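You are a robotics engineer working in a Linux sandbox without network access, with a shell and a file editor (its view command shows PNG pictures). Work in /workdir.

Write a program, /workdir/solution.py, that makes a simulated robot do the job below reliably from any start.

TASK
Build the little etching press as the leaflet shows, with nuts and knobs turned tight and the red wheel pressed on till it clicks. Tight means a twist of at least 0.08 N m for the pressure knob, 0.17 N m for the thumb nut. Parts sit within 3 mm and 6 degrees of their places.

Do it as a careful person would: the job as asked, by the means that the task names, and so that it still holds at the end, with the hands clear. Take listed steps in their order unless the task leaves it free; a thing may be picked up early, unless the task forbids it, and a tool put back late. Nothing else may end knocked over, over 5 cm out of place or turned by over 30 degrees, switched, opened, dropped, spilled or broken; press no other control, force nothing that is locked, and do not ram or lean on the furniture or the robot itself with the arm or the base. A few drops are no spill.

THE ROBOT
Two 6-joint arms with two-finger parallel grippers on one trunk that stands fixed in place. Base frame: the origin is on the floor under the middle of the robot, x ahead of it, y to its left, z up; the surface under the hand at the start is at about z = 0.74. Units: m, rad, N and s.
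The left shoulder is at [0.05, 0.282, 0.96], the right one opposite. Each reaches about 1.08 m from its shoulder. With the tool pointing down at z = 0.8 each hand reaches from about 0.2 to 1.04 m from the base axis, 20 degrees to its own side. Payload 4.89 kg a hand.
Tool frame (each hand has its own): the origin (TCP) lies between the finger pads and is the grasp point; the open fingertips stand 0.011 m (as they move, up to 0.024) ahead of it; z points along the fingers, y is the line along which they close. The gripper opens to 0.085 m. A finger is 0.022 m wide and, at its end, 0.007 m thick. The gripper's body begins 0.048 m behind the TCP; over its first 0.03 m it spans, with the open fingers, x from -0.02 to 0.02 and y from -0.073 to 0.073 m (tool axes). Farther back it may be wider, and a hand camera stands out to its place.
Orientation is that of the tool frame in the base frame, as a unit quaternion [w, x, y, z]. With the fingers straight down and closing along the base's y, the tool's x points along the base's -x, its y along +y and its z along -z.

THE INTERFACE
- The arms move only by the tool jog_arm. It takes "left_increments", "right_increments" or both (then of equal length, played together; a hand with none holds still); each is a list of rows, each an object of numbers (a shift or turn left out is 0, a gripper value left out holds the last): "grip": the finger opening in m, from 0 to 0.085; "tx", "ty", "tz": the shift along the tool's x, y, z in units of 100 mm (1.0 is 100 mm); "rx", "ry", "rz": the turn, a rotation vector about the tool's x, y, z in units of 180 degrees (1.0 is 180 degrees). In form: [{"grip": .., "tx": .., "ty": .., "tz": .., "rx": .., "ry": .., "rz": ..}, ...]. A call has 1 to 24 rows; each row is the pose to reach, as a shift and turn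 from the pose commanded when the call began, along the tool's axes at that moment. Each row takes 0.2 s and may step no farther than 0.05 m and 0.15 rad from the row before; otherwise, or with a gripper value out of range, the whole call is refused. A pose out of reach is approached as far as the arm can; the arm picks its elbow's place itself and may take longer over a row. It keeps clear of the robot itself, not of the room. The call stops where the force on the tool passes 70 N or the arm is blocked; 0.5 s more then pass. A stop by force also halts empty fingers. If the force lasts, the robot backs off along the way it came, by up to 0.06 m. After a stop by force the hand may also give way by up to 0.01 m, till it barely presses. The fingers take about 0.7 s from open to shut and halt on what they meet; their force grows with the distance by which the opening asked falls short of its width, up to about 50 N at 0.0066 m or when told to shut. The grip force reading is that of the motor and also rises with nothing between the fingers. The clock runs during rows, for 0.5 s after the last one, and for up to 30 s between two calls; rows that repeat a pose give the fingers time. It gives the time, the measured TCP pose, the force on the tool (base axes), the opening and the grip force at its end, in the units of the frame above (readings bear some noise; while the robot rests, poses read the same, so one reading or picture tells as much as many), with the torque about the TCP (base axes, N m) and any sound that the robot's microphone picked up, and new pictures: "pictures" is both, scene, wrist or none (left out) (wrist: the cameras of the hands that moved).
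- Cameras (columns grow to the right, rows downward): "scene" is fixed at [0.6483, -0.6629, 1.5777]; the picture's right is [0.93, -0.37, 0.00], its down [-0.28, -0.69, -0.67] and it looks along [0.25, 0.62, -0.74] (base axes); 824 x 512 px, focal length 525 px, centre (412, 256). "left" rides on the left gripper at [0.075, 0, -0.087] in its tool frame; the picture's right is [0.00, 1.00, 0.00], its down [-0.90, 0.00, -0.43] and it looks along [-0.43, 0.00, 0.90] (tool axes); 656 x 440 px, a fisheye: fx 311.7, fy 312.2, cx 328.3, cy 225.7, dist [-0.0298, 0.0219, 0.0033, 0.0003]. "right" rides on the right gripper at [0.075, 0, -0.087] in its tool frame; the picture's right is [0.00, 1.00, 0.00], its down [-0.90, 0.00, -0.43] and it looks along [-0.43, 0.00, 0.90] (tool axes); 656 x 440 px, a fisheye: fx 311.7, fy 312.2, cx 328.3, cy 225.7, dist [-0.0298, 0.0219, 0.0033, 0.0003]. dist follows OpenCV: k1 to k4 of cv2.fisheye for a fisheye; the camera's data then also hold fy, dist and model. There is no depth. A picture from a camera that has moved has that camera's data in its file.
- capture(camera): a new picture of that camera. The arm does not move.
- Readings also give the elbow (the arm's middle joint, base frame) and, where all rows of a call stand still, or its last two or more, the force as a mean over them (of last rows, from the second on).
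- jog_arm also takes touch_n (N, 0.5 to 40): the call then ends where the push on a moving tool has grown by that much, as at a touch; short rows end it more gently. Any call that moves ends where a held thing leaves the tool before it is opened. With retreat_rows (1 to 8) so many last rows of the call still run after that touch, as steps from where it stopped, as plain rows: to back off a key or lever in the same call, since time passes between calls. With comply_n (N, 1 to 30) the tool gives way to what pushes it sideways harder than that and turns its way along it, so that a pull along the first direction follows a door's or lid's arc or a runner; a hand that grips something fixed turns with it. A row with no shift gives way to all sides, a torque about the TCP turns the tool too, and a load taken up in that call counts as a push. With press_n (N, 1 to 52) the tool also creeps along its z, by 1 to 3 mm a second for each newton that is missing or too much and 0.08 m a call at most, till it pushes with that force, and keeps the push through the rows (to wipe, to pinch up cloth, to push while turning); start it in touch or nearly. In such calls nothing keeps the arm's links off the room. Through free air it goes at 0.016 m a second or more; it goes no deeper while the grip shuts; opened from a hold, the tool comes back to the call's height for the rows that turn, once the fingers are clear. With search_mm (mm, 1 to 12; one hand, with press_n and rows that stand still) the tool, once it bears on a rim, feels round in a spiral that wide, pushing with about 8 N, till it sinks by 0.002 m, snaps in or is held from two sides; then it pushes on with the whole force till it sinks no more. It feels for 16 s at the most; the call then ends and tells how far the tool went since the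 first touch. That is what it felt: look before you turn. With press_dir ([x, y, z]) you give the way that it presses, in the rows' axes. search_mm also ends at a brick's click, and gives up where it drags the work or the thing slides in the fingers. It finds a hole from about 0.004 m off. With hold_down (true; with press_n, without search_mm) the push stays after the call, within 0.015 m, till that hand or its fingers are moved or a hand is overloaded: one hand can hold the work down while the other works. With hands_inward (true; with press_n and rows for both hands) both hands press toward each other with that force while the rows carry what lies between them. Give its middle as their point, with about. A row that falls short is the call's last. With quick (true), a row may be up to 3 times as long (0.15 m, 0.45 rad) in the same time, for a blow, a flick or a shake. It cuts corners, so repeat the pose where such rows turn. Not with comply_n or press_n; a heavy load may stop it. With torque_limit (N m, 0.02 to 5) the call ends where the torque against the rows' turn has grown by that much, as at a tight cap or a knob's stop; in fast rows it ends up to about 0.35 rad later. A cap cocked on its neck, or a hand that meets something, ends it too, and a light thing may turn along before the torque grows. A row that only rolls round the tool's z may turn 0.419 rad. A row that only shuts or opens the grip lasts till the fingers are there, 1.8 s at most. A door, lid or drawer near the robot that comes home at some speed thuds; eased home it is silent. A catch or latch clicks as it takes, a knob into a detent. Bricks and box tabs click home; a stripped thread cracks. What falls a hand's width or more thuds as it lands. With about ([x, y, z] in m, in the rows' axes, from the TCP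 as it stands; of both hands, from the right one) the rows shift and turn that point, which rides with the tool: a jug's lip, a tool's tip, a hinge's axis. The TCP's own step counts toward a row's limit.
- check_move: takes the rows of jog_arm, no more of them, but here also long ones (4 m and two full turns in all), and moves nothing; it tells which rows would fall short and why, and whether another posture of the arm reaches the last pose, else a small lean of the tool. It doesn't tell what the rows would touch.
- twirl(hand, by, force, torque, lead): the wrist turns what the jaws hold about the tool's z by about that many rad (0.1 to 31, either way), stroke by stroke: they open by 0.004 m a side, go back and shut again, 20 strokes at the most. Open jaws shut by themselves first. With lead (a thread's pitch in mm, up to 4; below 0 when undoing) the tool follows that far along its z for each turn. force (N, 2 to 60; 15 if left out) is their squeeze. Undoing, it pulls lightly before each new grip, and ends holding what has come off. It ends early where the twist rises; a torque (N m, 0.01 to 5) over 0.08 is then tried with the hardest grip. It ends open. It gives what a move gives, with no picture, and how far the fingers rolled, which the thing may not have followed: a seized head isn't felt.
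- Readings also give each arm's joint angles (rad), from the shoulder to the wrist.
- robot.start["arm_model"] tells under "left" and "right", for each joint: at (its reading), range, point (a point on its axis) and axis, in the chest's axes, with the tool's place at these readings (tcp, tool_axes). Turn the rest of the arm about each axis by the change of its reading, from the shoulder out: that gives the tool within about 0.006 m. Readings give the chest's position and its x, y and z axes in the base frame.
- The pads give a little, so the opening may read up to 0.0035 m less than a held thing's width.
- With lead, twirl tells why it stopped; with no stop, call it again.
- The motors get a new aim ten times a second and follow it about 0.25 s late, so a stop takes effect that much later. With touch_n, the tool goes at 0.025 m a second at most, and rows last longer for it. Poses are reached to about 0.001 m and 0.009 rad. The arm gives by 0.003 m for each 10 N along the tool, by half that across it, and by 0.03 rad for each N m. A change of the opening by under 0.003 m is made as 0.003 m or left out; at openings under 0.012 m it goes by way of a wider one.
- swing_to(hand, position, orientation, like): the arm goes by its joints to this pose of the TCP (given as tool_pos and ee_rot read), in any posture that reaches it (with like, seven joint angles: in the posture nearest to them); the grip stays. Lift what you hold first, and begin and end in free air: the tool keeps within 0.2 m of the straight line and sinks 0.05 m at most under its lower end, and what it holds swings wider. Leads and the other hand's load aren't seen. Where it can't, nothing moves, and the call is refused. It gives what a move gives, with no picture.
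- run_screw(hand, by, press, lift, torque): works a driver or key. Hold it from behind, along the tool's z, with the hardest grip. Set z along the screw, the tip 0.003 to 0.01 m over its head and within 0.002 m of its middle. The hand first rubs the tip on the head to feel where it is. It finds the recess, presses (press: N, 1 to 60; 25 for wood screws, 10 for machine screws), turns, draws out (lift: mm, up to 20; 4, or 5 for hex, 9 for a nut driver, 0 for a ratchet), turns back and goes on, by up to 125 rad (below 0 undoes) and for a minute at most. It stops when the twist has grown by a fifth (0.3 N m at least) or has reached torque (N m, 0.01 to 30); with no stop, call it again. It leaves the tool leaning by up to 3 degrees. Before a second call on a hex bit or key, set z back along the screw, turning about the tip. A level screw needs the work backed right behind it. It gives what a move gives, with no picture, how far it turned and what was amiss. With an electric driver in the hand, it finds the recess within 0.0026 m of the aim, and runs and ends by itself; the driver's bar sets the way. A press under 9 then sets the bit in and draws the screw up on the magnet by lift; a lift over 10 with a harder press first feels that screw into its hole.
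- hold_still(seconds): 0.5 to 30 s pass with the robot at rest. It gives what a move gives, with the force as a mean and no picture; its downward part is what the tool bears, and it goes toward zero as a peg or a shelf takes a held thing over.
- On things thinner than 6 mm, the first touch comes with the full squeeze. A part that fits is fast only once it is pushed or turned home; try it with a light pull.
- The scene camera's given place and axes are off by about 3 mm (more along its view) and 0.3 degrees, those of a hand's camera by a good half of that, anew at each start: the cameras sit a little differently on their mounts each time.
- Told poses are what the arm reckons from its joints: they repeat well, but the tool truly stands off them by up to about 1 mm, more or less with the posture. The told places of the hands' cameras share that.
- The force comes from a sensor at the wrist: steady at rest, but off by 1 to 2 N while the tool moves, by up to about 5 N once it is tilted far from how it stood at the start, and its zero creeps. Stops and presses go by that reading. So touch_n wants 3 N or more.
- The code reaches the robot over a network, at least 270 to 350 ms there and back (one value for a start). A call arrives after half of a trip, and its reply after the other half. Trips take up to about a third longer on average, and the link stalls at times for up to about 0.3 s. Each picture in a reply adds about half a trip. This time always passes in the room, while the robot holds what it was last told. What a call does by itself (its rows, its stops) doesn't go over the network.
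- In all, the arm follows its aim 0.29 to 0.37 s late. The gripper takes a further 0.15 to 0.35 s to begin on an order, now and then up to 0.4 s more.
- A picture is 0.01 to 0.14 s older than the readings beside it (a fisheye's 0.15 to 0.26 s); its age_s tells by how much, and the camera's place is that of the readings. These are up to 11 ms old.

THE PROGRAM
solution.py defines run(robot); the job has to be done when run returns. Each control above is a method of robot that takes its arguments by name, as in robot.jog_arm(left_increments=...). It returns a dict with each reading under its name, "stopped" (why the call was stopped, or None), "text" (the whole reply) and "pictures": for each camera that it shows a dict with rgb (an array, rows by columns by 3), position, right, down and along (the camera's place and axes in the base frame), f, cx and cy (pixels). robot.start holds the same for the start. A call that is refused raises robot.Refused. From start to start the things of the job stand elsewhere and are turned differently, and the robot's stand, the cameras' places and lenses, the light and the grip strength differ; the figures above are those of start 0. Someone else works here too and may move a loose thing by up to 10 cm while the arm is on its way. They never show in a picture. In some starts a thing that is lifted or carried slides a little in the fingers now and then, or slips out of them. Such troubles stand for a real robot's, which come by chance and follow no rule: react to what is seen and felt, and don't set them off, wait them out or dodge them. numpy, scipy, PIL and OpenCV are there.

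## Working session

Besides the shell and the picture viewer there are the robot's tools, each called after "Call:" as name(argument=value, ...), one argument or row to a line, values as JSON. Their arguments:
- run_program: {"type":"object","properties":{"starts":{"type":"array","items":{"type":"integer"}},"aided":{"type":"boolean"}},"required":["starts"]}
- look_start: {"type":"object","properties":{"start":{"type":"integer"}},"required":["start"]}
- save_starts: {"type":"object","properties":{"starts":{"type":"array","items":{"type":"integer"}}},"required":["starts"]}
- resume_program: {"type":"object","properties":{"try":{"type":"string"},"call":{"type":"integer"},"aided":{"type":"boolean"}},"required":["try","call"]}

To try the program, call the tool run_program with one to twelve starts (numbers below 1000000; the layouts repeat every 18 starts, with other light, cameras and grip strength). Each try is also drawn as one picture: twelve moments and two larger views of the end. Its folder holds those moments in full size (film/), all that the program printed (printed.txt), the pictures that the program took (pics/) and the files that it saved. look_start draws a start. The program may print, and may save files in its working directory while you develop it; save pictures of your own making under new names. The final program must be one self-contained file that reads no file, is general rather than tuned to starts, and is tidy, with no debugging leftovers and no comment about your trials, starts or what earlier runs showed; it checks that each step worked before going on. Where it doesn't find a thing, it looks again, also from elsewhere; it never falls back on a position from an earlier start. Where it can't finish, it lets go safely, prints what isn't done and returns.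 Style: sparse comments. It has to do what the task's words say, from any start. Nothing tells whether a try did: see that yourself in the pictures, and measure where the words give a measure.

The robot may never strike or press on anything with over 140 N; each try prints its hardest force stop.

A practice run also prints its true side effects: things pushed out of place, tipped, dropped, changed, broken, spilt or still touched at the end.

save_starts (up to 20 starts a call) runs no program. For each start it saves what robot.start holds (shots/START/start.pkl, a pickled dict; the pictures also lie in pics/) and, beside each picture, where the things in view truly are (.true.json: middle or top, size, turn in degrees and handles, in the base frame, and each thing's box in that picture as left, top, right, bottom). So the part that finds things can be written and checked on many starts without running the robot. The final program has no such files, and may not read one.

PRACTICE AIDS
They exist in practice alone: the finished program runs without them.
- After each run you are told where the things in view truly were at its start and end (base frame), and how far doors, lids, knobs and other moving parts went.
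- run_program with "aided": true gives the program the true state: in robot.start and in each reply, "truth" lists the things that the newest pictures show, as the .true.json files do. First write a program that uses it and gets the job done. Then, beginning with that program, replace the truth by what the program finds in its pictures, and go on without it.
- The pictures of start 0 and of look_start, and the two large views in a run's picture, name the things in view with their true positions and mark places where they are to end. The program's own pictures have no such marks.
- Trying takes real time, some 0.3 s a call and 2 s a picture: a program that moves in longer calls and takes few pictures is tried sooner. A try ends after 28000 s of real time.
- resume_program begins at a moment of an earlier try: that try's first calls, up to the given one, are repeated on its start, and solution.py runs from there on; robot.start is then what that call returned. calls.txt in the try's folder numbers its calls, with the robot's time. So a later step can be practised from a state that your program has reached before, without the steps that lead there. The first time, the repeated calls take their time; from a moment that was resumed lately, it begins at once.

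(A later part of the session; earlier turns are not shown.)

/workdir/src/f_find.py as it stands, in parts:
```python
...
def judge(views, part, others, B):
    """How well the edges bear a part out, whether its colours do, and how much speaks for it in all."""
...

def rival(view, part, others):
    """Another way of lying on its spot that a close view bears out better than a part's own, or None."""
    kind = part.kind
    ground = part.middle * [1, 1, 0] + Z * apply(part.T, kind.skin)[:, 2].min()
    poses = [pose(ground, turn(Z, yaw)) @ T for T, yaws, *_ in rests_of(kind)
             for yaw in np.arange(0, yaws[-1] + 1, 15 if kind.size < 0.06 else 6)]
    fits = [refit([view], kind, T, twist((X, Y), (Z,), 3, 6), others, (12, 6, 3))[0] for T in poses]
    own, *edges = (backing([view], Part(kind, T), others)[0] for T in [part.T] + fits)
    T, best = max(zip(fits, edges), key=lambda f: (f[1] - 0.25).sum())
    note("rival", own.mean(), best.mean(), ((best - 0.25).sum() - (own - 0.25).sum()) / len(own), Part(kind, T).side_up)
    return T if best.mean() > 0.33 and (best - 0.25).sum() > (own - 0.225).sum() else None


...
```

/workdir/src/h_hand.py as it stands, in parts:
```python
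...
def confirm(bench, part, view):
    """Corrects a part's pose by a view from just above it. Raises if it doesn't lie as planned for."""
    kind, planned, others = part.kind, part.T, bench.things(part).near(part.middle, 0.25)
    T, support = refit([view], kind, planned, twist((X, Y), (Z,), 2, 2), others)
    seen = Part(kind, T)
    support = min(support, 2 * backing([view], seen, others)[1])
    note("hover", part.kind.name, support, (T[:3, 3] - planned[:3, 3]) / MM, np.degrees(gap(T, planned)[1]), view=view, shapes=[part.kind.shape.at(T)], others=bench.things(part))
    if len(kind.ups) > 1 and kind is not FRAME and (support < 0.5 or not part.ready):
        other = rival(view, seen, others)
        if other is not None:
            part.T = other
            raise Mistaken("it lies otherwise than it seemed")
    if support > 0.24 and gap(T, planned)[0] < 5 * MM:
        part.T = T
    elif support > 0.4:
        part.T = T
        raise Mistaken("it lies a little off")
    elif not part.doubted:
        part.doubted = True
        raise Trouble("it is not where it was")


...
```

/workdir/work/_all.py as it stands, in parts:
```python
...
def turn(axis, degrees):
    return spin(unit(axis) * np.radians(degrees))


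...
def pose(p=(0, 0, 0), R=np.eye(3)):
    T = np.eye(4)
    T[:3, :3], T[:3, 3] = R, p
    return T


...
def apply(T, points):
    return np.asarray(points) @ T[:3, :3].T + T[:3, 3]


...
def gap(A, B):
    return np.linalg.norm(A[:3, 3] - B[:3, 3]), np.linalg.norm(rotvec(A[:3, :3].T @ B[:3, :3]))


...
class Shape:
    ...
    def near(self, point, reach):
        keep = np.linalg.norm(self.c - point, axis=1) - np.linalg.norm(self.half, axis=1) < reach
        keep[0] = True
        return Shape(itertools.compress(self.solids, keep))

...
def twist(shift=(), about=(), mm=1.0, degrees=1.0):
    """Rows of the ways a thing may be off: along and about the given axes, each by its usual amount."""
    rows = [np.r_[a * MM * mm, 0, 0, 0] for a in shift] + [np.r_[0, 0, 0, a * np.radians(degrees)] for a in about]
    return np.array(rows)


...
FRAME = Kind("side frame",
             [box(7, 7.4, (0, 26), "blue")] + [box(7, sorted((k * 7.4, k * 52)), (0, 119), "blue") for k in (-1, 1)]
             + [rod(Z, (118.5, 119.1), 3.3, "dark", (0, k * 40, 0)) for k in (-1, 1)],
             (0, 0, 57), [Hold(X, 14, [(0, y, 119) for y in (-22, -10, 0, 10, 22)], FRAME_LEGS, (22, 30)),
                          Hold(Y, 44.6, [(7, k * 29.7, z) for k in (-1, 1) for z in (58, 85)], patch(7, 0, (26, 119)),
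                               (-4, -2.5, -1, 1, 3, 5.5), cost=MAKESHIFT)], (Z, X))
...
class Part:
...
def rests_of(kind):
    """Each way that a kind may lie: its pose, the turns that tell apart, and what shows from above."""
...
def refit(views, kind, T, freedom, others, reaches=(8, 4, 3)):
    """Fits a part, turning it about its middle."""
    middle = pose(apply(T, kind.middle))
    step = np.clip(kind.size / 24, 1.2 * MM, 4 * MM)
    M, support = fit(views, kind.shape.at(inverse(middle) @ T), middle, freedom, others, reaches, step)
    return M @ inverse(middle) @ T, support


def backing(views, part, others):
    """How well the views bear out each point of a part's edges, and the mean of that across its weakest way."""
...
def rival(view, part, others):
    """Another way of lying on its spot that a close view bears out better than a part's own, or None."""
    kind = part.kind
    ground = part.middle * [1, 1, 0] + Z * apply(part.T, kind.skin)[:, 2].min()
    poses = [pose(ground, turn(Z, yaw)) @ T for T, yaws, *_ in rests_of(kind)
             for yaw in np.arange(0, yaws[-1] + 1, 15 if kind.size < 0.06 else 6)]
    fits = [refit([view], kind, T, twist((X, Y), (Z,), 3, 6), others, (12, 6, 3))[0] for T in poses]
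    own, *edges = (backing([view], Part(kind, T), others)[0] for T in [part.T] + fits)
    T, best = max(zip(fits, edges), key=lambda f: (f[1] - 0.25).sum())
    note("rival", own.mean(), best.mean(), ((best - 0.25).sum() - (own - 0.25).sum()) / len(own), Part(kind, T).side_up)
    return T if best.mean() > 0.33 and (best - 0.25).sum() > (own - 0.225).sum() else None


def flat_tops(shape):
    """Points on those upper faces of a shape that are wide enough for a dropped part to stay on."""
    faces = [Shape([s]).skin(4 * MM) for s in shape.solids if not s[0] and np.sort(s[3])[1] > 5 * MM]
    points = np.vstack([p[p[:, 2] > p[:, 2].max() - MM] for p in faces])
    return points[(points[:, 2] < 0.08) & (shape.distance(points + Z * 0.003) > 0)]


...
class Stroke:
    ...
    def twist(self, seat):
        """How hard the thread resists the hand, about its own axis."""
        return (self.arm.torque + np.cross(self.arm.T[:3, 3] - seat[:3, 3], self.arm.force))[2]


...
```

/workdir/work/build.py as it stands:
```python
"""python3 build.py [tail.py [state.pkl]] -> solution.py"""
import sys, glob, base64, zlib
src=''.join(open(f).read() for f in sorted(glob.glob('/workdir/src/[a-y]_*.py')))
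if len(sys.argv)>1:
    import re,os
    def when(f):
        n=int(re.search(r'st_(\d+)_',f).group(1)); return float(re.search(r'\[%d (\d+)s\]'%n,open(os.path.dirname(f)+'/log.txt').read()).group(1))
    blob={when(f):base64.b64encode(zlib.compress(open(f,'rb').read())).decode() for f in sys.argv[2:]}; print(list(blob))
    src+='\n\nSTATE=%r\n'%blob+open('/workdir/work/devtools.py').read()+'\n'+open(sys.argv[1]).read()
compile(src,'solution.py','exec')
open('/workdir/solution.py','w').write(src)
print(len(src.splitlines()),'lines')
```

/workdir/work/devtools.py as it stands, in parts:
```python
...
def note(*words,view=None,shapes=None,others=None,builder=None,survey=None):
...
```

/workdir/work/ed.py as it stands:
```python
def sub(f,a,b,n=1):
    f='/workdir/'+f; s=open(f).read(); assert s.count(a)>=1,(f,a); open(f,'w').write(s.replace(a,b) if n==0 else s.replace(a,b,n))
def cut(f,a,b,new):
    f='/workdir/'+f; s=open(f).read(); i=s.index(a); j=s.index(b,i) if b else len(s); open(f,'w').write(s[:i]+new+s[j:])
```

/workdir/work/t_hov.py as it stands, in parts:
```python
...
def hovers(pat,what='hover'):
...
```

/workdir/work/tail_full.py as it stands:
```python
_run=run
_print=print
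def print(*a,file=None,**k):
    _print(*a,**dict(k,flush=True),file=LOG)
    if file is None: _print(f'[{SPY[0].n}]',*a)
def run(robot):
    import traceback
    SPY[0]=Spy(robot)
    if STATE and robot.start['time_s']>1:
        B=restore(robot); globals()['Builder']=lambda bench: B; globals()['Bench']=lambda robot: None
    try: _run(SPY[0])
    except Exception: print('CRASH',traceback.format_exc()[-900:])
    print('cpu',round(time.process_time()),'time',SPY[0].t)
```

View /tmp/m.png

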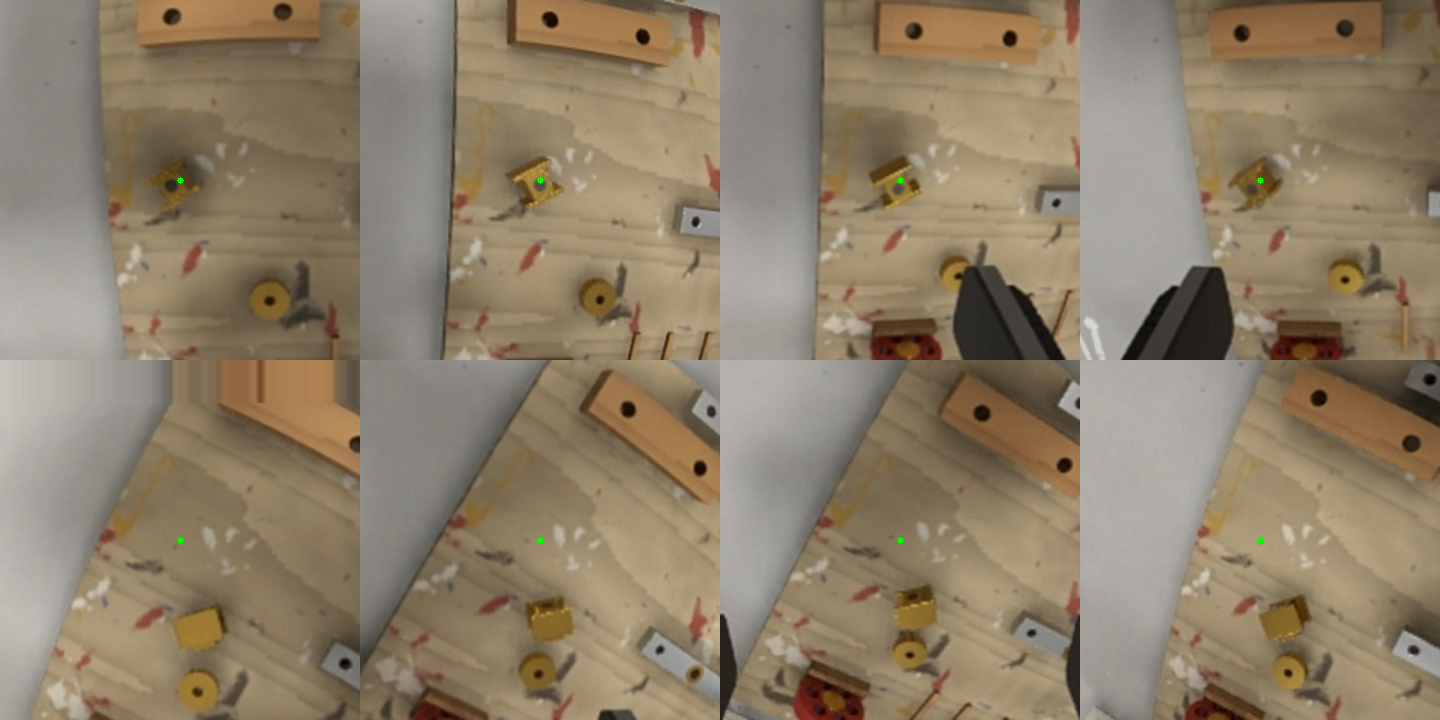

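```bash
cd /workdir/work; export OMP_NUM_THREADS=1; cat > t_riv.py <<'EOF'
from t_hov import *
for tag,v,part,B in hovers(sys.argv[1]):
    kind=part.kind; others=v.others.near(part.middle,0.25)
    ground = part.middle * [1, 1, 0] + Z * apply(part.T, kind.skin)[:, 2].min()
    poses = [pose(ground, turn(Z, yaw)) @ T for T, yaws, *_ in rests_of(kind) for yaw in np.arange(0, yaws[-1] + 1, 15 if kind.size < 0.06 else 6)]
    fits = [refit([v], kind, T, twist((X, Y), (Z,), 3, 6), others, (12, 6, 3))[0] for T in poses]
    S=[(backing([v],Part(kind,T),others)[0],T) for T in [part.T]+fits]
    f=lambda e,T: f'({(e-0.25).sum():.0f} m{e.mean():.2f} n{len(e)} s{Part(kind,T).side_up} a{np.degrees(min(gap(T@A,part.T)[1] for A in kind.alike)):.0f} d{np.linalg.norm(Part(kind,T).middle-part.middle)*1e3:.1f})'
    print(tag,f(*S[0]),*[f(*s) for s in sorted(S[1:],key=lambda s:-(s[0]-0.25).sum())[:5]])
EOF
python3 t_riv.py '034_*'
```

```text
034:1071:256 (70 m0.71 n154 s2 a0 d0.0) (70 m0.71 n154 s2 a0 d0.0) (70 m0.71 n154 s2 a180 d0.0) (70 m0.71 n154 s2 a180 d0.0) (70 m0.71 n154 s2 a0 d0.0) (70 m0.71 n154 s2 a180 d0.0)
034:1071:268 (62 m0.48 n269 s1 a0 d0.0) (111 m0.57 n346 s1 a5 d0.6) (110 m0.57 n346 s1 a5 d0.6) (105 m0.55 n346 s1 a3 d0.3) (104 m0.55 n346 s1 a4 d0.3) (98 m0.57 n312 s1 a175 d0.7)
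034:1071:270 (55 m0.46 n261 s1 a0 d0.0) (76 m0.47 n338 s1 a6 d0.5) (73 m0.49 n304 s1 a174 d0.5) (71 m0.49 n304 s1 a173 d0.5) (58 m0.47 n261 s1 a2 d0.1) (57 m0.47 n262 s1 a3 d0.2)
034:1071:272 (85 m0.58 n253 s1 a0 d0.0) (114 m0.60 n330 s1 a5 d0.5) (114 m0.59 n330 s1 a5 d0.5) (113 m0.59 n330 s1 a5 d0.5) (112 m0.59 n330 s1 a3 d0.3) (112 m0.59 n330 s1 a4 d0.3)
034:1071:273 (67 m0.51 n253 s1 a0 d0.0) (92 m0.53 n330 s1 a5 d0.5) (91 m0.53 n330 s1 a5 d0.5) (90 m0.52 n330 s1 a5 d0.5) (89 m0.52 n330 s1 a5 d0.5) (88 m0.52 n331 s1 a6 d0.6)
034:1071:274 (59 m0.47 n269 s1 a0 d0.0) (95 m0.52 n346 s1 a11 d1.1) (94 m0.52 n346 s1 a11 d1.1) (94 m0.52 n346 s1 a12 d1.2) (92 m0.52 n346 s1 a12 d1.2) (90 m0.51 n346 s1 a13 d1.2)
034:1071:275 (87 m0.59 n253 s1 a0 d0.0) (114 m0.60 n330 s1 a4 d0.4) (114 m0.60 n330 s1 a4 d0.4) (114 m0.60 n330 s1 a4 d0.4) (114 m0.59 n330 s1 a4 d0.4) (114 m0.59 n330 s1 a5 d0.4)
```

```bash
cd /workdir/work; export OMP_NUM_THREADS=1; python3 - <<'EOF'
from ed import *
cut('src/f_find.py','''    own, *edges = (backing''','def flat_tops','''    ranked = sorted(((backing([view], Part(kind, T), others)[0], T) for T in [part.T] + fits),
                    key=lambda f: -(f[0] - 0.25).sum())
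    own = next(edges for edges, T in ranked if min(gap(T @ S, part.T)[1] for S in kind.alike) < 0.4)
    best, T = ranked[0]
    note("rival", own.mean(), best.mean(), ((best - 0.25).sum() - (own - 0.25).sum()) / len(own), Part(kind, T).side_up)
    return T if best.mean() > 0.33 and (best - 0.25).sum() > (own - 0.225).sum() else None


''')
EOF
cat > t_riv2.py <<'EOF'
from t_hov import *
import _all
L=[]; _all.note=lambda *w,**k: L.append(w)
for tag,v,part,B in hovers(sys.argv[1]):
    if len(part.kind.ups)<2 or part.kind is FRAME: continue
    t=time.time(); r=rival(v,part,v.others.near(part.middle,0.25))
    if r is not None or L[-1][3]>0: print(tag,part.kind.name,part.side_up,np.round(L[-1][1:],2),r is not None,f'{time.time()-t:.0f}s',flush=True)
EOF
(python3 t_riv2.py '03[045]_*' > /tmp/a.txt & python3 t_riv2.py '029_*' > /tmp/b.txt; wait); cat /tmp/a.txt /tmp/b.txt
```

```text
030:46:165 bearing block 0 [0.7  0.71 0.02 3.  ] False 3s
030:46:209 bearing block 2 [0.49 0.54 0.02 2.  ] False 4s
030:46:282 bearing block 2 [0.51 0.56 0.01 2.  ] False 4s
030:48:243 bearing block 1 [0.57 0.63 0.02 1.  ] False 5s
030:48:263 bearing block 3 [0.45 0.54 0.08 0.  ] True 5s
030:49:162 bearing block 0 [0.06 0.14 0.08 1.  ] False 4s
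030:53:137 bridge bar 0 [0.66 0.73 0.01 3.  ] False 7s
030:55:117 bearing block 0 [0.1  0.07 0.03 1.  ] False 5s
030:55:149 bridge bar 0 [0.67 0.75 0.02 3.  ] False 8s
035:46:219 bearing block 0 [0.05 0.06 0.07 1.  ] False 4s
035:46:240 bearing block 2 [0.41 0.72 0.16 1.  ] True 3s
029:1036:170 bearing block 0 [0.06 0.05 0.04 1.  ] False 4s
029:1036:191 bearing block 0 [0.7  0.69 0.01 3.  ] False 3s
029:47:128 bearing block 1 [0.59 0.56 0.   1.  ] False 4s
```

```bash
cd /workdir/work; export OMP_NUM_THREADS=1; python3 - <<'EOF'
from ed import *
sub('src/f_find.py','def rival(view, part, others):','def rival(view, part, others, B):')
sub('src/f_find.py','''    return T if best.mean() > 0.33 and (best - 0.25).sum() > (own - 0.225).sum() else None
''','''    clearer = best.mean() > 0.33 and (best - 0.25).sum() > (own - 0.225).sum()
    return T if clearer and judge([view], Part(kind, T), others, B)[2] > judge([view], part, others, B)[2] else None
''')
sub('src/h_hand.py','rival(view, seen, others)','rival(view, seen, others, bench.B)')
sub('work/t_riv2.py','0.25))\n','0.25),B)\n')
EOF
python3 t_riv2.py '03[045]_*4[68]'
```

```text
030:46:165 bearing block 0 [0.7  0.71 0.02 3.  ] False 2s
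030:46:209 bearing block 2 [0.49 0.54 0.02 2.  ] False 4s
030:46:282 bearing block 2 [0.51 0.56 0.01 2.  ] False 3s
030:48:243 bearing block 1 [0.57 0.63 0.02 1.  ] False 4s
030:48:263 bearing block 3 [0.45 0.54 0.08 0.  ] True 5s
035:46:219 bearing block 0 [0.05 0.06 0.07 1.  ] False 4s
035:46:240 bearing block 2 [0.41 0.72 0.16 1.  ] True 3s
```

```bash
cd /workdir/work; cp -r ../src src_ctx8a; python3 build.py tail_full.py
```

```text
[]
1998 lines
```

Call:
run_program(
  starts=[100,101,102,103,104,105,106,107,108,109],
)

```text
start 100: the program ran to its end; ended at 1694 s after 543 calls; force stops 0; side effects: none; picture: runs/036_start100/film.png
truly, at the start (base frame, m): drive roller middle [0.906, -0.161, 0.765], turned -90.0 degrees; top roller middle [0.915, -0.231, 0.765], turned -90.0 degrees; press bed middle [0.867, 0.28, 0.761], turned -90.0 degrees; grey press felt middle [0.778, 0.28, 0.759], turned -90.0 degrees; cream press felt middle [0.693, 0.28, 0.759], turned -90.0 degrees; side frame middle [0.95, 0.345, 0.809], turned -90.0 degrees; bearing block middle [0.65, -0.343, 0.76], turned 1.0 degrees; bridge bar middle [0.803, -0.18, 0.755], turned -90.0 degrees; side frame middle [0.95, 0.21, 0.809], turned -90.0 degrees; bearing block middle [0.75, 0.049, 0.76], turned 110.0 degrees; bridge bar middle [0.652, -0.25, 0.755], turned 92.0 degrees; thumb nut middle [0.722, 0.005, 0.755], turned -89.0 degrees; thumb nut middle [0.667, 0.038, 0.755], turned 35.0 degrees; thumb nut middle [0.631, -0.141, 0.748], turned 74.0 degrees; thumb nut middle [0.861, -0.288, 0.755], turned 107.0 degrees; pressure knob middle [0.685, -0.024, 0.759], turned 61.0 degrees
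truly, at the end (base frame, m): drive roller middle [0.838, 0.011, 0.795], turned -90.0 degrees; top roller middle [0.846, 0.01, 0.845], turned -90.0 degrees; press bed middle [0.845, 0.011, 0.815], turned -90.0 degrees; grey press felt middle [0.846, 0.011, 0.821], turned -90.0 degrees; cream press felt middle [0.846, 0.01, 0.826], turned -89.0 degrees; side frame middle [0.8, 0.011, 0.821], turned -90.0 degrees; bearing block middle [0.8, 0.011, 0.862], turned 90.0 degrees; bridge bar middle [0.8, 0.01, 0.886], turned -90.0 degrees; side frame middle [0.891, 0.011, 0.821], turned -90.0 degrees; bearing block middle [0.891, 0.011, 0.862], turned 90.0 degrees; bridge bar middle [0.89, 0.009, 0.886], turned 90.0 degrees; thumb nut middle [0.891, 0.05, 0.899], turned -78.0 degrees; thumb nut middle [0.801, 0.05, 0.899], turned 40.0 degrees; thumb nut middle [0.801, -0.03, 0.899], turned 24.0 degrees; thumb nut middle [0.891, -0.03, 0.899], turned 130.0 degrees; pressure knob middle [0.89, 0.009, 0.898], turned 155.0 degrees
[39] side frame: the left arm was stopped in row 7 (left hand): the held thing left the tool; the commanded pose is now the measured one
[543] The press is built.
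[543] cpu 219 time 1693.7

start 101: the program ran to its end; ended at 1707 s after 544 calls; force stops 0; side effects: none; picture: runs/036_start101/film.png
truly, at the start (base frame, m): drive roller middle [0.906, -0.211, 0.765], turned -90.0 degrees; top roller middle [0.915, -0.281, 0.765], turned -90.0 degrees; press bed middle [0.867, 0.23, 0.761], turned -90.0 degrees; grey press felt middle [0.778, 0.23, 0.759], turned -90.0 degrees; cream press felt middle [0.693, 0.23, 0.759], turned -90.0 degrees; side frame middle [0.95, 0.295, 0.809], turned -90.0 degrees; bearing block middle [0.613, -0.055, 0.751], turned -61.0 degrees; bridge bar middle [0.803, -0.23, 0.755], turned -90.0 degrees; side frame middle [0.95, 0.16, 0.809], turned -90.0 degrees; bearing block middle [0.641, -0.29, 0.76], turned 45.0 degrees; bridge bar middle [0.803, -0.368, 0.755], turned -90.0 degrees; thumb nut middle [0.644, -0.141, 0.755], turned 47.0 degrees; thumb nut middle [0.647, -0.35, 0.755], turned -34.0 degrees; thumb nut middle [0.754, -0.065, 0.755], turned -78.0 degrees; thumb nut middle [0.705, -0.264, 0.755], turned -9.0 degrees; pressure knob middle [0.747, -0.121, 0.759], turned -72.0 degrees
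truly, at the end (base frame, m): drive roller middle [0.84, -0.04, 0.795], turned -90.0 degrees; top roller middle [0.847, -0.041, 0.845], turned -90.0 degrees; press bed middle [0.848, -0.038, 0.815], turned -90.0 degrees; grey press felt middle [0.847, -0.038, 0.821], turned -90.0 degrees; cream press felt middle [0.848, -0.041, 0.826], turned -90.0 degrees; side frame middle [0.802, -0.04, 0.821], turned -90.0 degrees; bearing block middle [0.802, -0.04, 0.862], turned 90.0 degrees; bridge bar middle [0.892, -0.039, 0.886], turned -90.0 degrees; side frame middle [0.893, -0.04, 0.821], turned -90.0 degrees; bearing block middle [0.893, -0.04, 0.862], turned 90.0 degrees; bridge bar middle [0.802, -0.04, 0.886], turned 90.0 degrees; thumb nut middle [0.892, 0.0, 0.899], turned 68.0 degrees; thumb nut middle [0.892, -0.08, 0.899], turned -4.0 degrees; thumb nut middle [0.802, -0.08, 0.899], turned -79.0 degrees; thumb nut middle [0.802, 0.0, 0.899], turned -2.0 degrees; pressure knob middle [0.802, -0.04, 0.898], turned -121.0 degrees
[544] The press is built.
[544] cpu 231 time 1707.0

start 102: the program ran to its end; ended at 1711 s after 558 calls; force stops 0; side effects: none; picture: runs/036_start102/film.png
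truly, at the start (base frame, m): drive roller middle [0.906, -0.211, 0.765], turned -90.0 degrees; top roller middle [0.915, -0.281, 0.765], turned -90.0 degrees; press bed middle [0.867, 0.23, 0.761], turned -90.0 degrees; grey press felt middle [0.778, 0.23, 0.759], turned -90.0 degrees; cream press felt middle [0.693, 0.23, 0.759], turned -90.0 degrees; side frame middle [0.95, 0.295, 0.809], turned -90.0 degrees; bearing block middle [0.709, 0.069, 0.76], turned -147.0 degrees; bridge bar middle [0.649, -0.115, 0.755], turned -48.0 degrees; side frame middle [0.95, 0.16, 0.809], turned -90.0 degrees; bearing block middle [0.73, 0.017, 0.76], turned -100.0 degrees; bridge bar middle [0.763, -0.39, 0.755], turned 111.0 degrees; thumb nut middle [0.689, -0.003, 0.755], turned 104.0 degrees; thumb nut middle [0.644, -0.272, 0.755], turned 32.0 degrees; thumb nut middle [0.844, -0.409, 0.755], turned -176.0 degrees; thumb nut middle [0.755, -0.125, 0.755], turned -170.0 degrees; pressure knob middle [0.72, -0.199, 0.759], turned -168.0 degrees
truly, at the end (base frame, m): top roller middle [0.845, -0.04, 0.845], turned -90.0 degrees; press bed middle [0.846, -0.038, 0.815], turned -90.0 degrees; grey press felt middle [0.845, -0.038, 0.821], turned -90.0 degrees; cream press felt middle [0.846, -0.039, 0.826], turned -90.0 degrees; side frame middle [0.8, -0.039, 0.821], turned -90.0 degrees; bearing block middle [0.89, -0.039, 0.862], turned -90.0 degrees; bridge bar middle [0.89, -0.039, 0.886], turned 90.0 degrees; side frame middle [0.89, -0.039, 0.821], turned -90.0 degrees; bearing block middle [0.8, -0.039, 0.862], turned -90.0 degrees; bridge bar middle [0.8, -0.04, 0.886], turned -90.0 degrees; thumb nut middle [0.8, -0.079, 0.899], turned 82.0 degrees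; thumb nut middle [0.89, 0.001, 0.899], turned 37.0 degrees; thumb nut middle [0.8, 0.001, 0.899], turned -140.0 degrees; thumb nut middle [0.89, -0.079, 0.899], turned -166.0 degrees; pressure knob middle [0.89, -0.039, 0.898], turned 154.0 degrees; pressure knob middle [0.8, -0.04, 0.898], turned 8.0 degrees
[558] The press is built.
[558] cpu 183 time 1710.9

start 103: the program ran to its end; ended at 435 s after 135 calls; force stops 0; side effects: press roller is still touched; picture: runs/036_start103/film.png
truly, at the start (base frame, m): drive roller middle [0.906, -0.061, 0.765], turned -90.0 degrees; top roller middle [0.915, -0.131, 0.765], turned -90.0 degrees; press bed middle [0.867, 0.38, 0.761], turned -90.0 degrees; grey press felt middle [0.778, 0.38, 0.759], turned -90.0 degrees; cream press felt middle [0.693, 0.38, 0.759], turned -90.0 degrees; side frame middle [0.95, 0.445, 0.809], turned -90.0 degrees; bearing block middle [0.649, 0.131, 0.76], turned -51.0 degrees; bridge bar middle [0.744, 0.122, 0.755], turned 82.0 degrees; side frame middle [0.95, 0.31, 0.809], turned -90.0 degrees; bearing block middle [0.629, -0.116, 0.753], turned 162.0 degrees; bridge bar middle [0.803, -0.218, 0.755], turned -90.0 degrees; thumb nut middle [0.631, -0.045, 0.749], turned -129.0 degrees; thumb nut middle [0.848, -0.228, 0.755], turned 61.0 degrees; thumb nut middle [0.749, -0.09, 0.755], turned -76.0 degrees; thumb nut middle [0.71, -0.143, 0.755], turned -118.0 degrees; pressure knob middle [0.708, 0.045, 0.759], turned 142.0 degrees
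truly, at the end (base frame, m): drive roller middle [0.836, 0.109, 0.795], turned -90.0 degrees; top roller middle [0.846, 0.089, 0.906], turned -95.0 degrees; press bed middle [0.845, 0.11, 0.815], turned -90.0 degrees; grey press felt middle [0.844, 0.11, 0.821], turned -90.0 degrees; cream press felt middle [0.844, 0.111, 0.826], turned -90.0 degrees; side frame middle [0.89, 0.11, 0.821], turned 90.0 degrees; bearing block middle [0.649, 0.131, 0.76], turned -51.0 degrees; bridge bar middle [0.744, 0.122, 0.755], turned 82.0 degrees; side frame middle [0.799, 0.11, 0.821], turned 90.0 degrees; bearing block middle [0.629, -0.116, 0.753], turned 162.0 degrees; bridge bar middle [0.803, -0.218, 0.755], turned -90.0 degrees; thumb nut middle [0.631, -0.045, 0.748], turned -129.0 degrees; thumb nut middle [0.848, -0.228, 0.755], turned 61.0 degrees; thumb nut middle [0.749, -0.09, 0.755], turned -76.0 degrees; thumb nut middle [0.71, -0.143, 0.755], turned -118.0 degrees; pressure knob middle [0.708, 0.045, 0.759], turned 142.0 degrees
[135] CRASH in run
    try: _run(SPY[0])
         ~~~~^^^^^^^^
  File "solution.py", line 1926, in run
    builder.build()
    ~~~~~~~~~~~~~^^
  File "solution.py", line 1905, in build
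    self.install(step)
    ~~~~~~~~~~~~^^^^^^
  File "solution.py", line 1863, in install
    self.insert(part, step, plan)
    ~~~~~~~~~~~^^^^^^^^^^^^^^^^^^
  File "solution.py", line 1787, in insert
    if not still_suits(bench, arm, visit):
           ~~~~~~~~~~~^^^^^^^^^^^^^^^^^^^
  File "solution.py", line 1426, in still_suits
    plan_grip([arm], bench.room(part), part.kind, (part.grip[None], np.array([part.width]), 0), [stop]))
    ~~~~~~~~~^^^^^^^^^^^^^^^^^^^^^^^^^^^^^^^^^^^^^^^^^^^^^^^^^^^^^^^^^^^^^^^^^^^^^^^^^^^^^^^^^^^^^^^^^^
  File "solution.py", line 860, in plan_grip
    totals[a, g] = base[g] + sum(c[g].min() for _, c in tables[a])
                   ~~~~^^^
TypeError: 'int' object is not subscriptable

[135] cpu 157 time 434.6

start 104: the program ran to its end; ended at 1552 s after 488 calls; force stops 0; side effects: none; picture: runs/036_start104/film.png
truly, at the start (base frame, m): drive roller middle [0.906, -0.061, 0.765], turned -90.0 degrees; top roller middle [0.915, -0.131, 0.765], turned -90.0 degrees; press bed middle [0.867, 0.38, 0.761], turned -90.0 degrees; grey press felt middle [0.778, 0.38, 0.759], turned -90.0 degrees; cream press felt middle [0.693, 0.38, 0.759], turned -90.0 degrees; side frame middle [0.95, 0.445, 0.809], turned -90.0 degrees; bearing block middle [0.641, 0.027, 0.76], turned -179.0 degrees; bridge bar middle [0.759, -0.047, 0.755], turned 10.0 degrees; side frame middle [0.95, 0.31, 0.809], turned -90.0 degrees; bearing block middle [0.749, 0.028, 0.76], turned 143.0 degrees; bridge bar middle [0.797, -0.176, 0.755], turned 25.0 degrees; thumb nut middle [0.837, 0.244, 0.755], turned -54.0 degrees; thumb nut middle [0.696, 0.002, 0.755], turned 70.0 degrees; thumb nut middle [0.842, -0.248, 0.755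], turned -150.0 degrees; thumb nut middle [0.749, -0.236, 0.755], turned -90.0 degrees; pressure knob middle [0.734, 0.114, 0.759], turned -82.0 degrees
truly, at the end (base frame, m): drive roller middle [0.837, 0.111, 0.795], turned -90.0 degrees; top roller middle [0.844, 0.11, 0.845], turned -90.0 degrees; press bed middle [0.846, 0.11, 0.815], turned -90.0 degrees; grey press felt middle [0.845, 0.111, 0.821], turned -90.0 degrees; cream press felt middle [0.846, 0.111, 0.826], turned -90.0 degrees; side frame middle [0.8, 0.111, 0.821], turned 90.0 degrees; bearing block middle [0.8, 0.111, 0.862], turned 90.0 degrees; bridge bar middle [0.89, 0.111, 0.886], turned -90.0 degrees; side frame middle [0.89, 0.111, 0.821], turned -90.0 degrees; bearing block middle [0.89, 0.111, 0.862], turned 90.0 degrees; bridge bar middle [0.8, 0.11, 0.886], turned 90.0 degrees; thumb nut middle [0.89, 0.071, 0.899], turned -8.0 degrees; thumb nut middle [0.89, 0.151, 0.899], turned 95.0 degrees; thumb nut middle [0.8, 0.071, 0.899], turned -123.0 degrees; thumb nut middle [0.8, 0.151, 0.899], turned -54.0 degrees; pressure knob middle [0.8, 0.11, 0.898], turned -128.0 degrees
[488] The press is built.
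[488] cpu 204 time 1551.3

start 105: the program ran to its end; ended at 1750 s after 547 calls; force stops 0; side effects: none; picture: runs/036_start105/film.png
truly, at the start (base frame, m): drive roller middle [0.906, -0.161, 0.765], turned -90.0 degrees; top roller middle [0.915, -0.231, 0.765], turned -90.0 degrees; press bed middle [0.867, 0.28, 0.761], turned -90.0 degrees; grey press felt middle [0.778, 0.28, 0.759], turned -90.0 degrees; cream press felt middle [0.693, 0.28, 0.759], turned -90.0 degrees; side frame middle [0.95, 0.345, 0.809], turned -90.0 degrees; bearing block middle [0.65, -0.071, 0.76], turned -72.0 degrees; bridge bar middle [0.729, -0.047, 0.755], turned -105.0 degrees; side frame middle [0.95, 0.21, 0.809], turned -90.0 degrees; bearing block middle [0.76, 0.091, 0.76], turned 172.0 degrees; bridge bar middle [0.796, -0.36, 0.755], turned 105.0 degrees; thumb nut middle [0.761, 0.151, 0.755], turned -171.0 degrees; thumb nut middle [0.813, -0.204, 0.755], turned -98.0 degrees; thumb nut middle [0.851, -0.308, 0.755], turned -37.0 degrees; thumb nut middle [0.658, -0.021, 0.755], turned -113.0 degrees; pressure knob middle [0.638, 0.048, 0.755], turned 131.0 degrees
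truly, at the end (base frame, m): drive roller middle [0.837, 0.011, 0.795], turned -90.0 degrees; top roller middle [0.845, 0.01, 0.845], turned -90.0 degrees; press bed middle [0.846, 0.011, 0.815], turned -90.0 degrees; grey press felt middle [0.846, 0.011, 0.821], turned -90.0 degrees; cream press felt middle [0.847, 0.011, 0.826], turned -90.0 degrees; side frame middle [0.799, 0.011, 0.821], turned -90.0 degrees; bearing block middle [0.8, 0.011, 0.862], turned -90.0 degrees; bridge bar middle [0.8, 0.01, 0.886], turned -90.0 degrees; side frame middle [0.89, 0.011, 0.821], turned -90.0 degrees; bearing block middle [0.89, 0.011, 0.862], turned 90.0 degrees; bridge bar middle [0.89, 0.011, 0.886], turned 90.0 degrees; thumb nut middle [0.89, -0.029, 0.899], turned 169.0 degrees; thumb nut middle [0.8, -0.03, 0.899], turned -83.0 degrees; thumb nut middle [0.8, 0.05, 0.899], turned 2.0 degrees; thumb nut middle [0.89, 0.051, 0.899], turned -98.0 degrees; pressure knob middle [0.8, 0.01, 0.898], turned -12.0 degrees
[110] bearing block: it is not where it was
[547] The press is built.
[547] cpu 258 time 1749.7

start 106: the program ran to its end; ended at 2096 s after 671 calls; force stops 0; side effects: none; picture: runs/036_start106/film.png
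truly, at the start (base frame, m): drive roller middle [0.906, -0.211, 0.765], turned -90.0 degrees; top roller middle [0.915, -0.281, 0.765], turned -90.0 degrees; press bed middle [0.867, 0.23, 0.761], turned -90.0 degrees; grey press felt middle [0.778, 0.23, 0.759], turned -90.0 degrees; cream press felt middle [0.693, 0.23, 0.759], turned -90.0 degrees; side frame middle [0.95, 0.295, 0.809], turned -90.0 degrees; bearing block middle [0.796, -0.241, 0.76], turned 137.0 degrees; bridge bar middle [0.703, 0.05, 0.755], turned -179.0 degrees; side frame middle [0.95, 0.16, 0.809], turned -90.0 degrees; bearing block middle [0.879, -0.389, 0.76], turned -172.0 degrees; bridge bar middle [0.823, -0.357, 0.755], turned 75.0 degrees; thumb nut middle [0.658, -0.39, 0.755], turned -124.0 degrees; thumb nut middle [0.694, -0.153, 0.755], turned -98.0 degrees; thumb nut middle [0.735, -0.082, 0.755], turned 25.0 degrees; thumb nut middle [0.743, -0.314, 0.755], turned 10.0 degrees; pressure knob middle [0.69, -0.33, 0.774], turned -90.0 degrees
truly, at the end (base frame, m): drive roller middle [0.838, -0.039, 0.795], turned -90.0 degrees; top roller middle [0.845, -0.039, 0.845], turned -90.0 degrees; press bed middle [0.846, -0.037, 0.815], turned -90.0 degrees; grey press felt middle [0.845, -0.038, 0.821], turned -90.0 degrees; cream press felt middle [0.846, -0.04, 0.826], turned -90.0 degrees; side frame middle [0.8, -0.039, 0.821], turned -90.0 degrees; bearing block middle [0.8, -0.039, 0.862], turned -90.0 degrees; bridge bar middle [0.891, -0.04, 0.886], turned -90.0 degrees; side frame middle [0.891, -0.039, 0.821], turned -90.0 degrees; bearing block middle [0.89, -0.039, 0.862], turned -90.0 degrees; bridge bar middle [0.801, -0.04, 0.886], turned 90.0 degrees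; thumb nut middle [0.801, -0.079, 0.899], turned -91.0 degrees; thumb nut middle [0.801, 0.001, 0.899], turned -95.0 degrees; thumb nut middle [0.891, 0.001, 0.899], turned 50.0 degrees; thumb nut middle [0.891, -0.079, 0.899], turned 31.0 degrees; pressure knob middle [0.801, -0.04, 0.898], turned -135.0 degrees
[530] pressure knob: it is not to be seen
[590] pressure knob: it is not to be seen
[671] The press is built.
[671] cpu 397 time 2095.4

start 107: the program ran to its end; ended at 2106 s after 672 calls; force stops 0; side effects: none; picture: runs/036_start107/film.png
truly, at the start (base frame, m): drive roller middle [0.906, -0.161, 0.765], turned -90.0 degrees; top roller middle [0.915, -0.231, 0.765], turned -90.0 degrees; press bed middle [0.867, 0.28, 0.761], turned -90.0 degrees; grey press felt middle [0.778, 0.28, 0.759], turned -90.0 degrees; cream press felt middle [0.693, 0.28, 0.759], turned -90.0 degrees; side frame middle [0.95, 0.345, 0.809], turned -90.0 degrees; bearing block middle [0.708, 0.07, 0.76], turned 130.0 degrees; bridge bar middle [0.807, -0.216, 0.755], turned -75.0 degrees; side frame middle [0.95, 0.21, 0.809], turned -90.0 degrees; bearing block middle [0.697, -0.043, 0.76], turned 31.0 degrees; bridge bar middle [0.836, -0.298, 0.755], turned 5.0 degrees; thumb nut middle [0.748, -0.11, 0.755], turned 105.0 degrees; thumb nut middle [0.853, -0.354, 0.755], turned -167.0 degrees; thumb nut middle [0.786, -0.343, 0.755], turned -25.0 degrees; thumb nut middle [0.642, -0.307, 0.755], turned -32.0 degrees; pressure knob middle [0.68, -0.123, 0.759], turned -119.0 degrees
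truly, at the end (base frame, m): drive roller middle [0.838, 0.01, 0.795], turned -90.0 degrees; top roller middle [0.846, 0.01, 0.845], turned -90.0 degrees; press bed middle [0.846, 0.01, 0.815], turned -90.0 degrees; grey press felt middle [0.845, 0.011, 0.821], turned -91.0 degrees; cream press felt middle [0.845, 0.009, 0.826], turned -90.0 degrees; side frame middle [0.8, 0.01, 0.821], turned -90.0 degrees; bearing block middle [0.799, 0.01, 0.862], turned 90.0 degrees; bridge bar middle [0.8, 0.01, 0.886], turned 90.0 degrees; side frame middle [0.89, 0.011, 0.821], turned -91.0 degrees; bearing block middle [0.89, 0.011, 0.862], turned -91.0 degrees; bridge bar middle [0.89, 0.01, 0.886], turned 90.0 degrees; thumb nut middle [0.89, -0.03, 0.899], turned 111.0 degrees; thumb nut middle [0.8, -0.03, 0.899], turned -141.0 degrees; thumb nut middle [0.8, 0.05, 0.899], turned 11.0 degrees; thumb nut middle [0.89, 0.05, 0.899], turned -35.0 degrees; pressure knob middle [0.89, 0.01, 0.898], turned -156.0 degrees
[116] bearing block: the left arm was stopped in row 4 (left hand): the held thing left the tool; the commanded pose is now the measured one
[159] bearing block: it is not where it was
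[195] bearing block: it lies otherwise than it seemed
[245] bridge bar: the right arm was stopped in row 1 (right hand): the held thing left the tool; the commanded pose is now the measured one
[672] The press is built.
[672] cpu 315 time 2106.3

start 108: the program ran to its end; ended at 1850 s after 564 calls; force stops 0; side effects: none; picture: runs/036_start108/film.png
truly, at the start (base frame, m): drive roller middle [0.906, -0.111, 0.765], turned -90.0 degrees; top roller middle [0.915, -0.181, 0.765], turned -90.0 degrees; press bed middle [0.867, 0.33, 0.761], turned -90.0 degrees; grey press felt middle [0.778, 0.33, 0.759], turned -90.0 degrees; cream press felt middle [0.693, 0.33, 0.759], turned -90.0 degrees; side frame middle [0.95, 0.395, 0.809], turned -90.0 degrees; bearing block middle [0.745, -0.048, 0.76], turned 136.0 degrees; bridge bar middle [0.818, -0.132, 0.755], turned 93.0 degrees; side frame middle [0.95, 0.26, 0.809], turned -90.0 degrees; bearing block middle [0.707, 0.101, 0.76], turned 94.0 degrees; bridge bar middle [0.782, -0.307, 0.755], turned 95.0 degrees; thumb nut middle [0.631, 0.046, 0.749], turned -87.0 degrees; thumb nut middle [0.67, -0.113, 0.755], turned 125.0 degrees; thumb nut middle [0.749, -0.224, 0.755], turned -90.0 degrees; thumb nut middle [0.843, -0.231, 0.755], turned -8.0 degrees; pressure knob middle [0.69, -0.23, 0.774], turned -90.0 degrees
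truly, at the end (base frame, m): drive roller middle [0.837, 0.061, 0.795], turned -90.0 degrees; top roller middle [0.845, 0.06, 0.845], turned -90.0 degrees; press bed middle [0.846, 0.06, 0.815], turned -90.0 degrees; grey press felt middle [0.846, 0.062, 0.821], turned 90.0 degrees; cream press felt middle [0.845, 0.061, 0.826], turned -90.0 degrees; side frame middle [0.8, 0.061, 0.821], turned 90.0 degrees; bearing block middle [0.89, 0.061, 0.862], turned 90.0 degrees; bridge bar middle [0.89, 0.061, 0.886], turned 90.0 degrees; side frame middle [0.89, 0.06, 0.821], turned -90.0 degrees; bearing block middle [0.801, 0.061, 0.862], turned 90.0 degrees; bridge bar middle [0.801, 0.061, 0.886], turned -90.0 degrees; thumb nut middle [0.8, 0.021, 0.899], turned -18.0 degrees; thumb nut middle [0.89, 0.101, 0.899], turned 149.0 degrees; thumb nut middle [0.89, 0.021, 0.899], turned -80.0 degrees; thumb nut middle [0.8, 0.101, 0.899], turned 9.0 degrees; pressure knob middle [0.89, 0.061, 0.898], turned -72.0 degrees
[261] thumb nut: the left arm was stopped in row 3 (left hand): the held thing left the tool; the commanded pose is now the measured one
[564] The press is built.
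[564] cpu 300 time 1850.2

start 109: the program ran to its end; ended at 1595 s after 536 calls; force stops 0; side effects: none; picture: runs/036_start109/film.png
truly, at the start (base frame, m): drive roller middle [0.906, -0.211, 0.765], turned -90.0 degrees; top roller middle [0.915, -0.281, 0.765], turned -90.0 degrees; press bed middle [0.867, 0.23, 0.761], turned -90.0 degrees; grey press felt middle [0.778, 0.23, 0.759], turned -90.0 degrees; cream press felt middle [0.693, 0.23, 0.759], turned -90.0 degrees; side frame middle [0.95, 0.295, 0.809], turned -90.0 degrees; bearing block middle [0.699, -0.097, 0.76], turned -158.0 degrees; bridge bar middle [0.803, -0.23, 0.755], turned -90.0 degrees; side frame middle [0.95, 0.16, 0.809], turned -90.0 degrees; bearing block middle [0.718, -0.221, 0.76], turned 94.0 degrees; bridge bar middle [0.708, -0.168, 0.755], turned 1.0 degrees; thumb nut middle [0.643, -0.068, 0.755], turned -176.0 degrees; thumb nut middle [0.73, -0.322, 0.755], turned -17.0 degrees; thumb nut middle [0.641, -0.374, 0.755], turned -51.0 degrees; thumb nut middle [0.641, -0.309, 0.755], turned -15.0 degrees; pressure knob middle [0.788, -0.376, 0.759], turned -135.0 degrees
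truly, at the end (base frame, m): drive roller middle [0.838, -0.041, 0.795], turned -90.0 degrees; top roller middle [0.846, -0.041, 0.845], turned -90.0 degrees; press bed middle [0.846, -0.039, 0.815], turned -90.0 degrees; grey press felt middle [0.846, -0.04, 0.821], turned -90.0 degrees; cream press felt middle [0.847, -0.041, 0.826], turned -90.0 degrees; side frame middle [0.801, -0.04, 0.821], turned -90.0 degrees; bearing block middle [0.891, -0.041, 0.862], turned -90.0 degrees; bridge bar middle [0.801, -0.04, 0.886], turned -90.0 degrees; side frame middle [0.891, -0.041, 0.821], turned -90.0 degrees; bearing block middle [0.801, -0.04, 0.862], turned 90.0 degrees; bridge bar middle [0.891, -0.041, 0.886], turned 90.0 degrees; thumb nut middle [0.891, -0.08, 0.899], turned 176.0 degrees; thumb nut middle [0.801, 0.0, 0.899], turned -4.0 degrees; thumb nut middle [0.891, 0.0, 0.899], turned -15.0 degrees; thumb nut middle [0.801, -0.08, 0.899], turned -11.0 degrees; pressure knob middle [0.801, -0.04, 0.898], turned -172.0 degrees
[536] The press is built.
[536] cpu 183 time 1595.1
```

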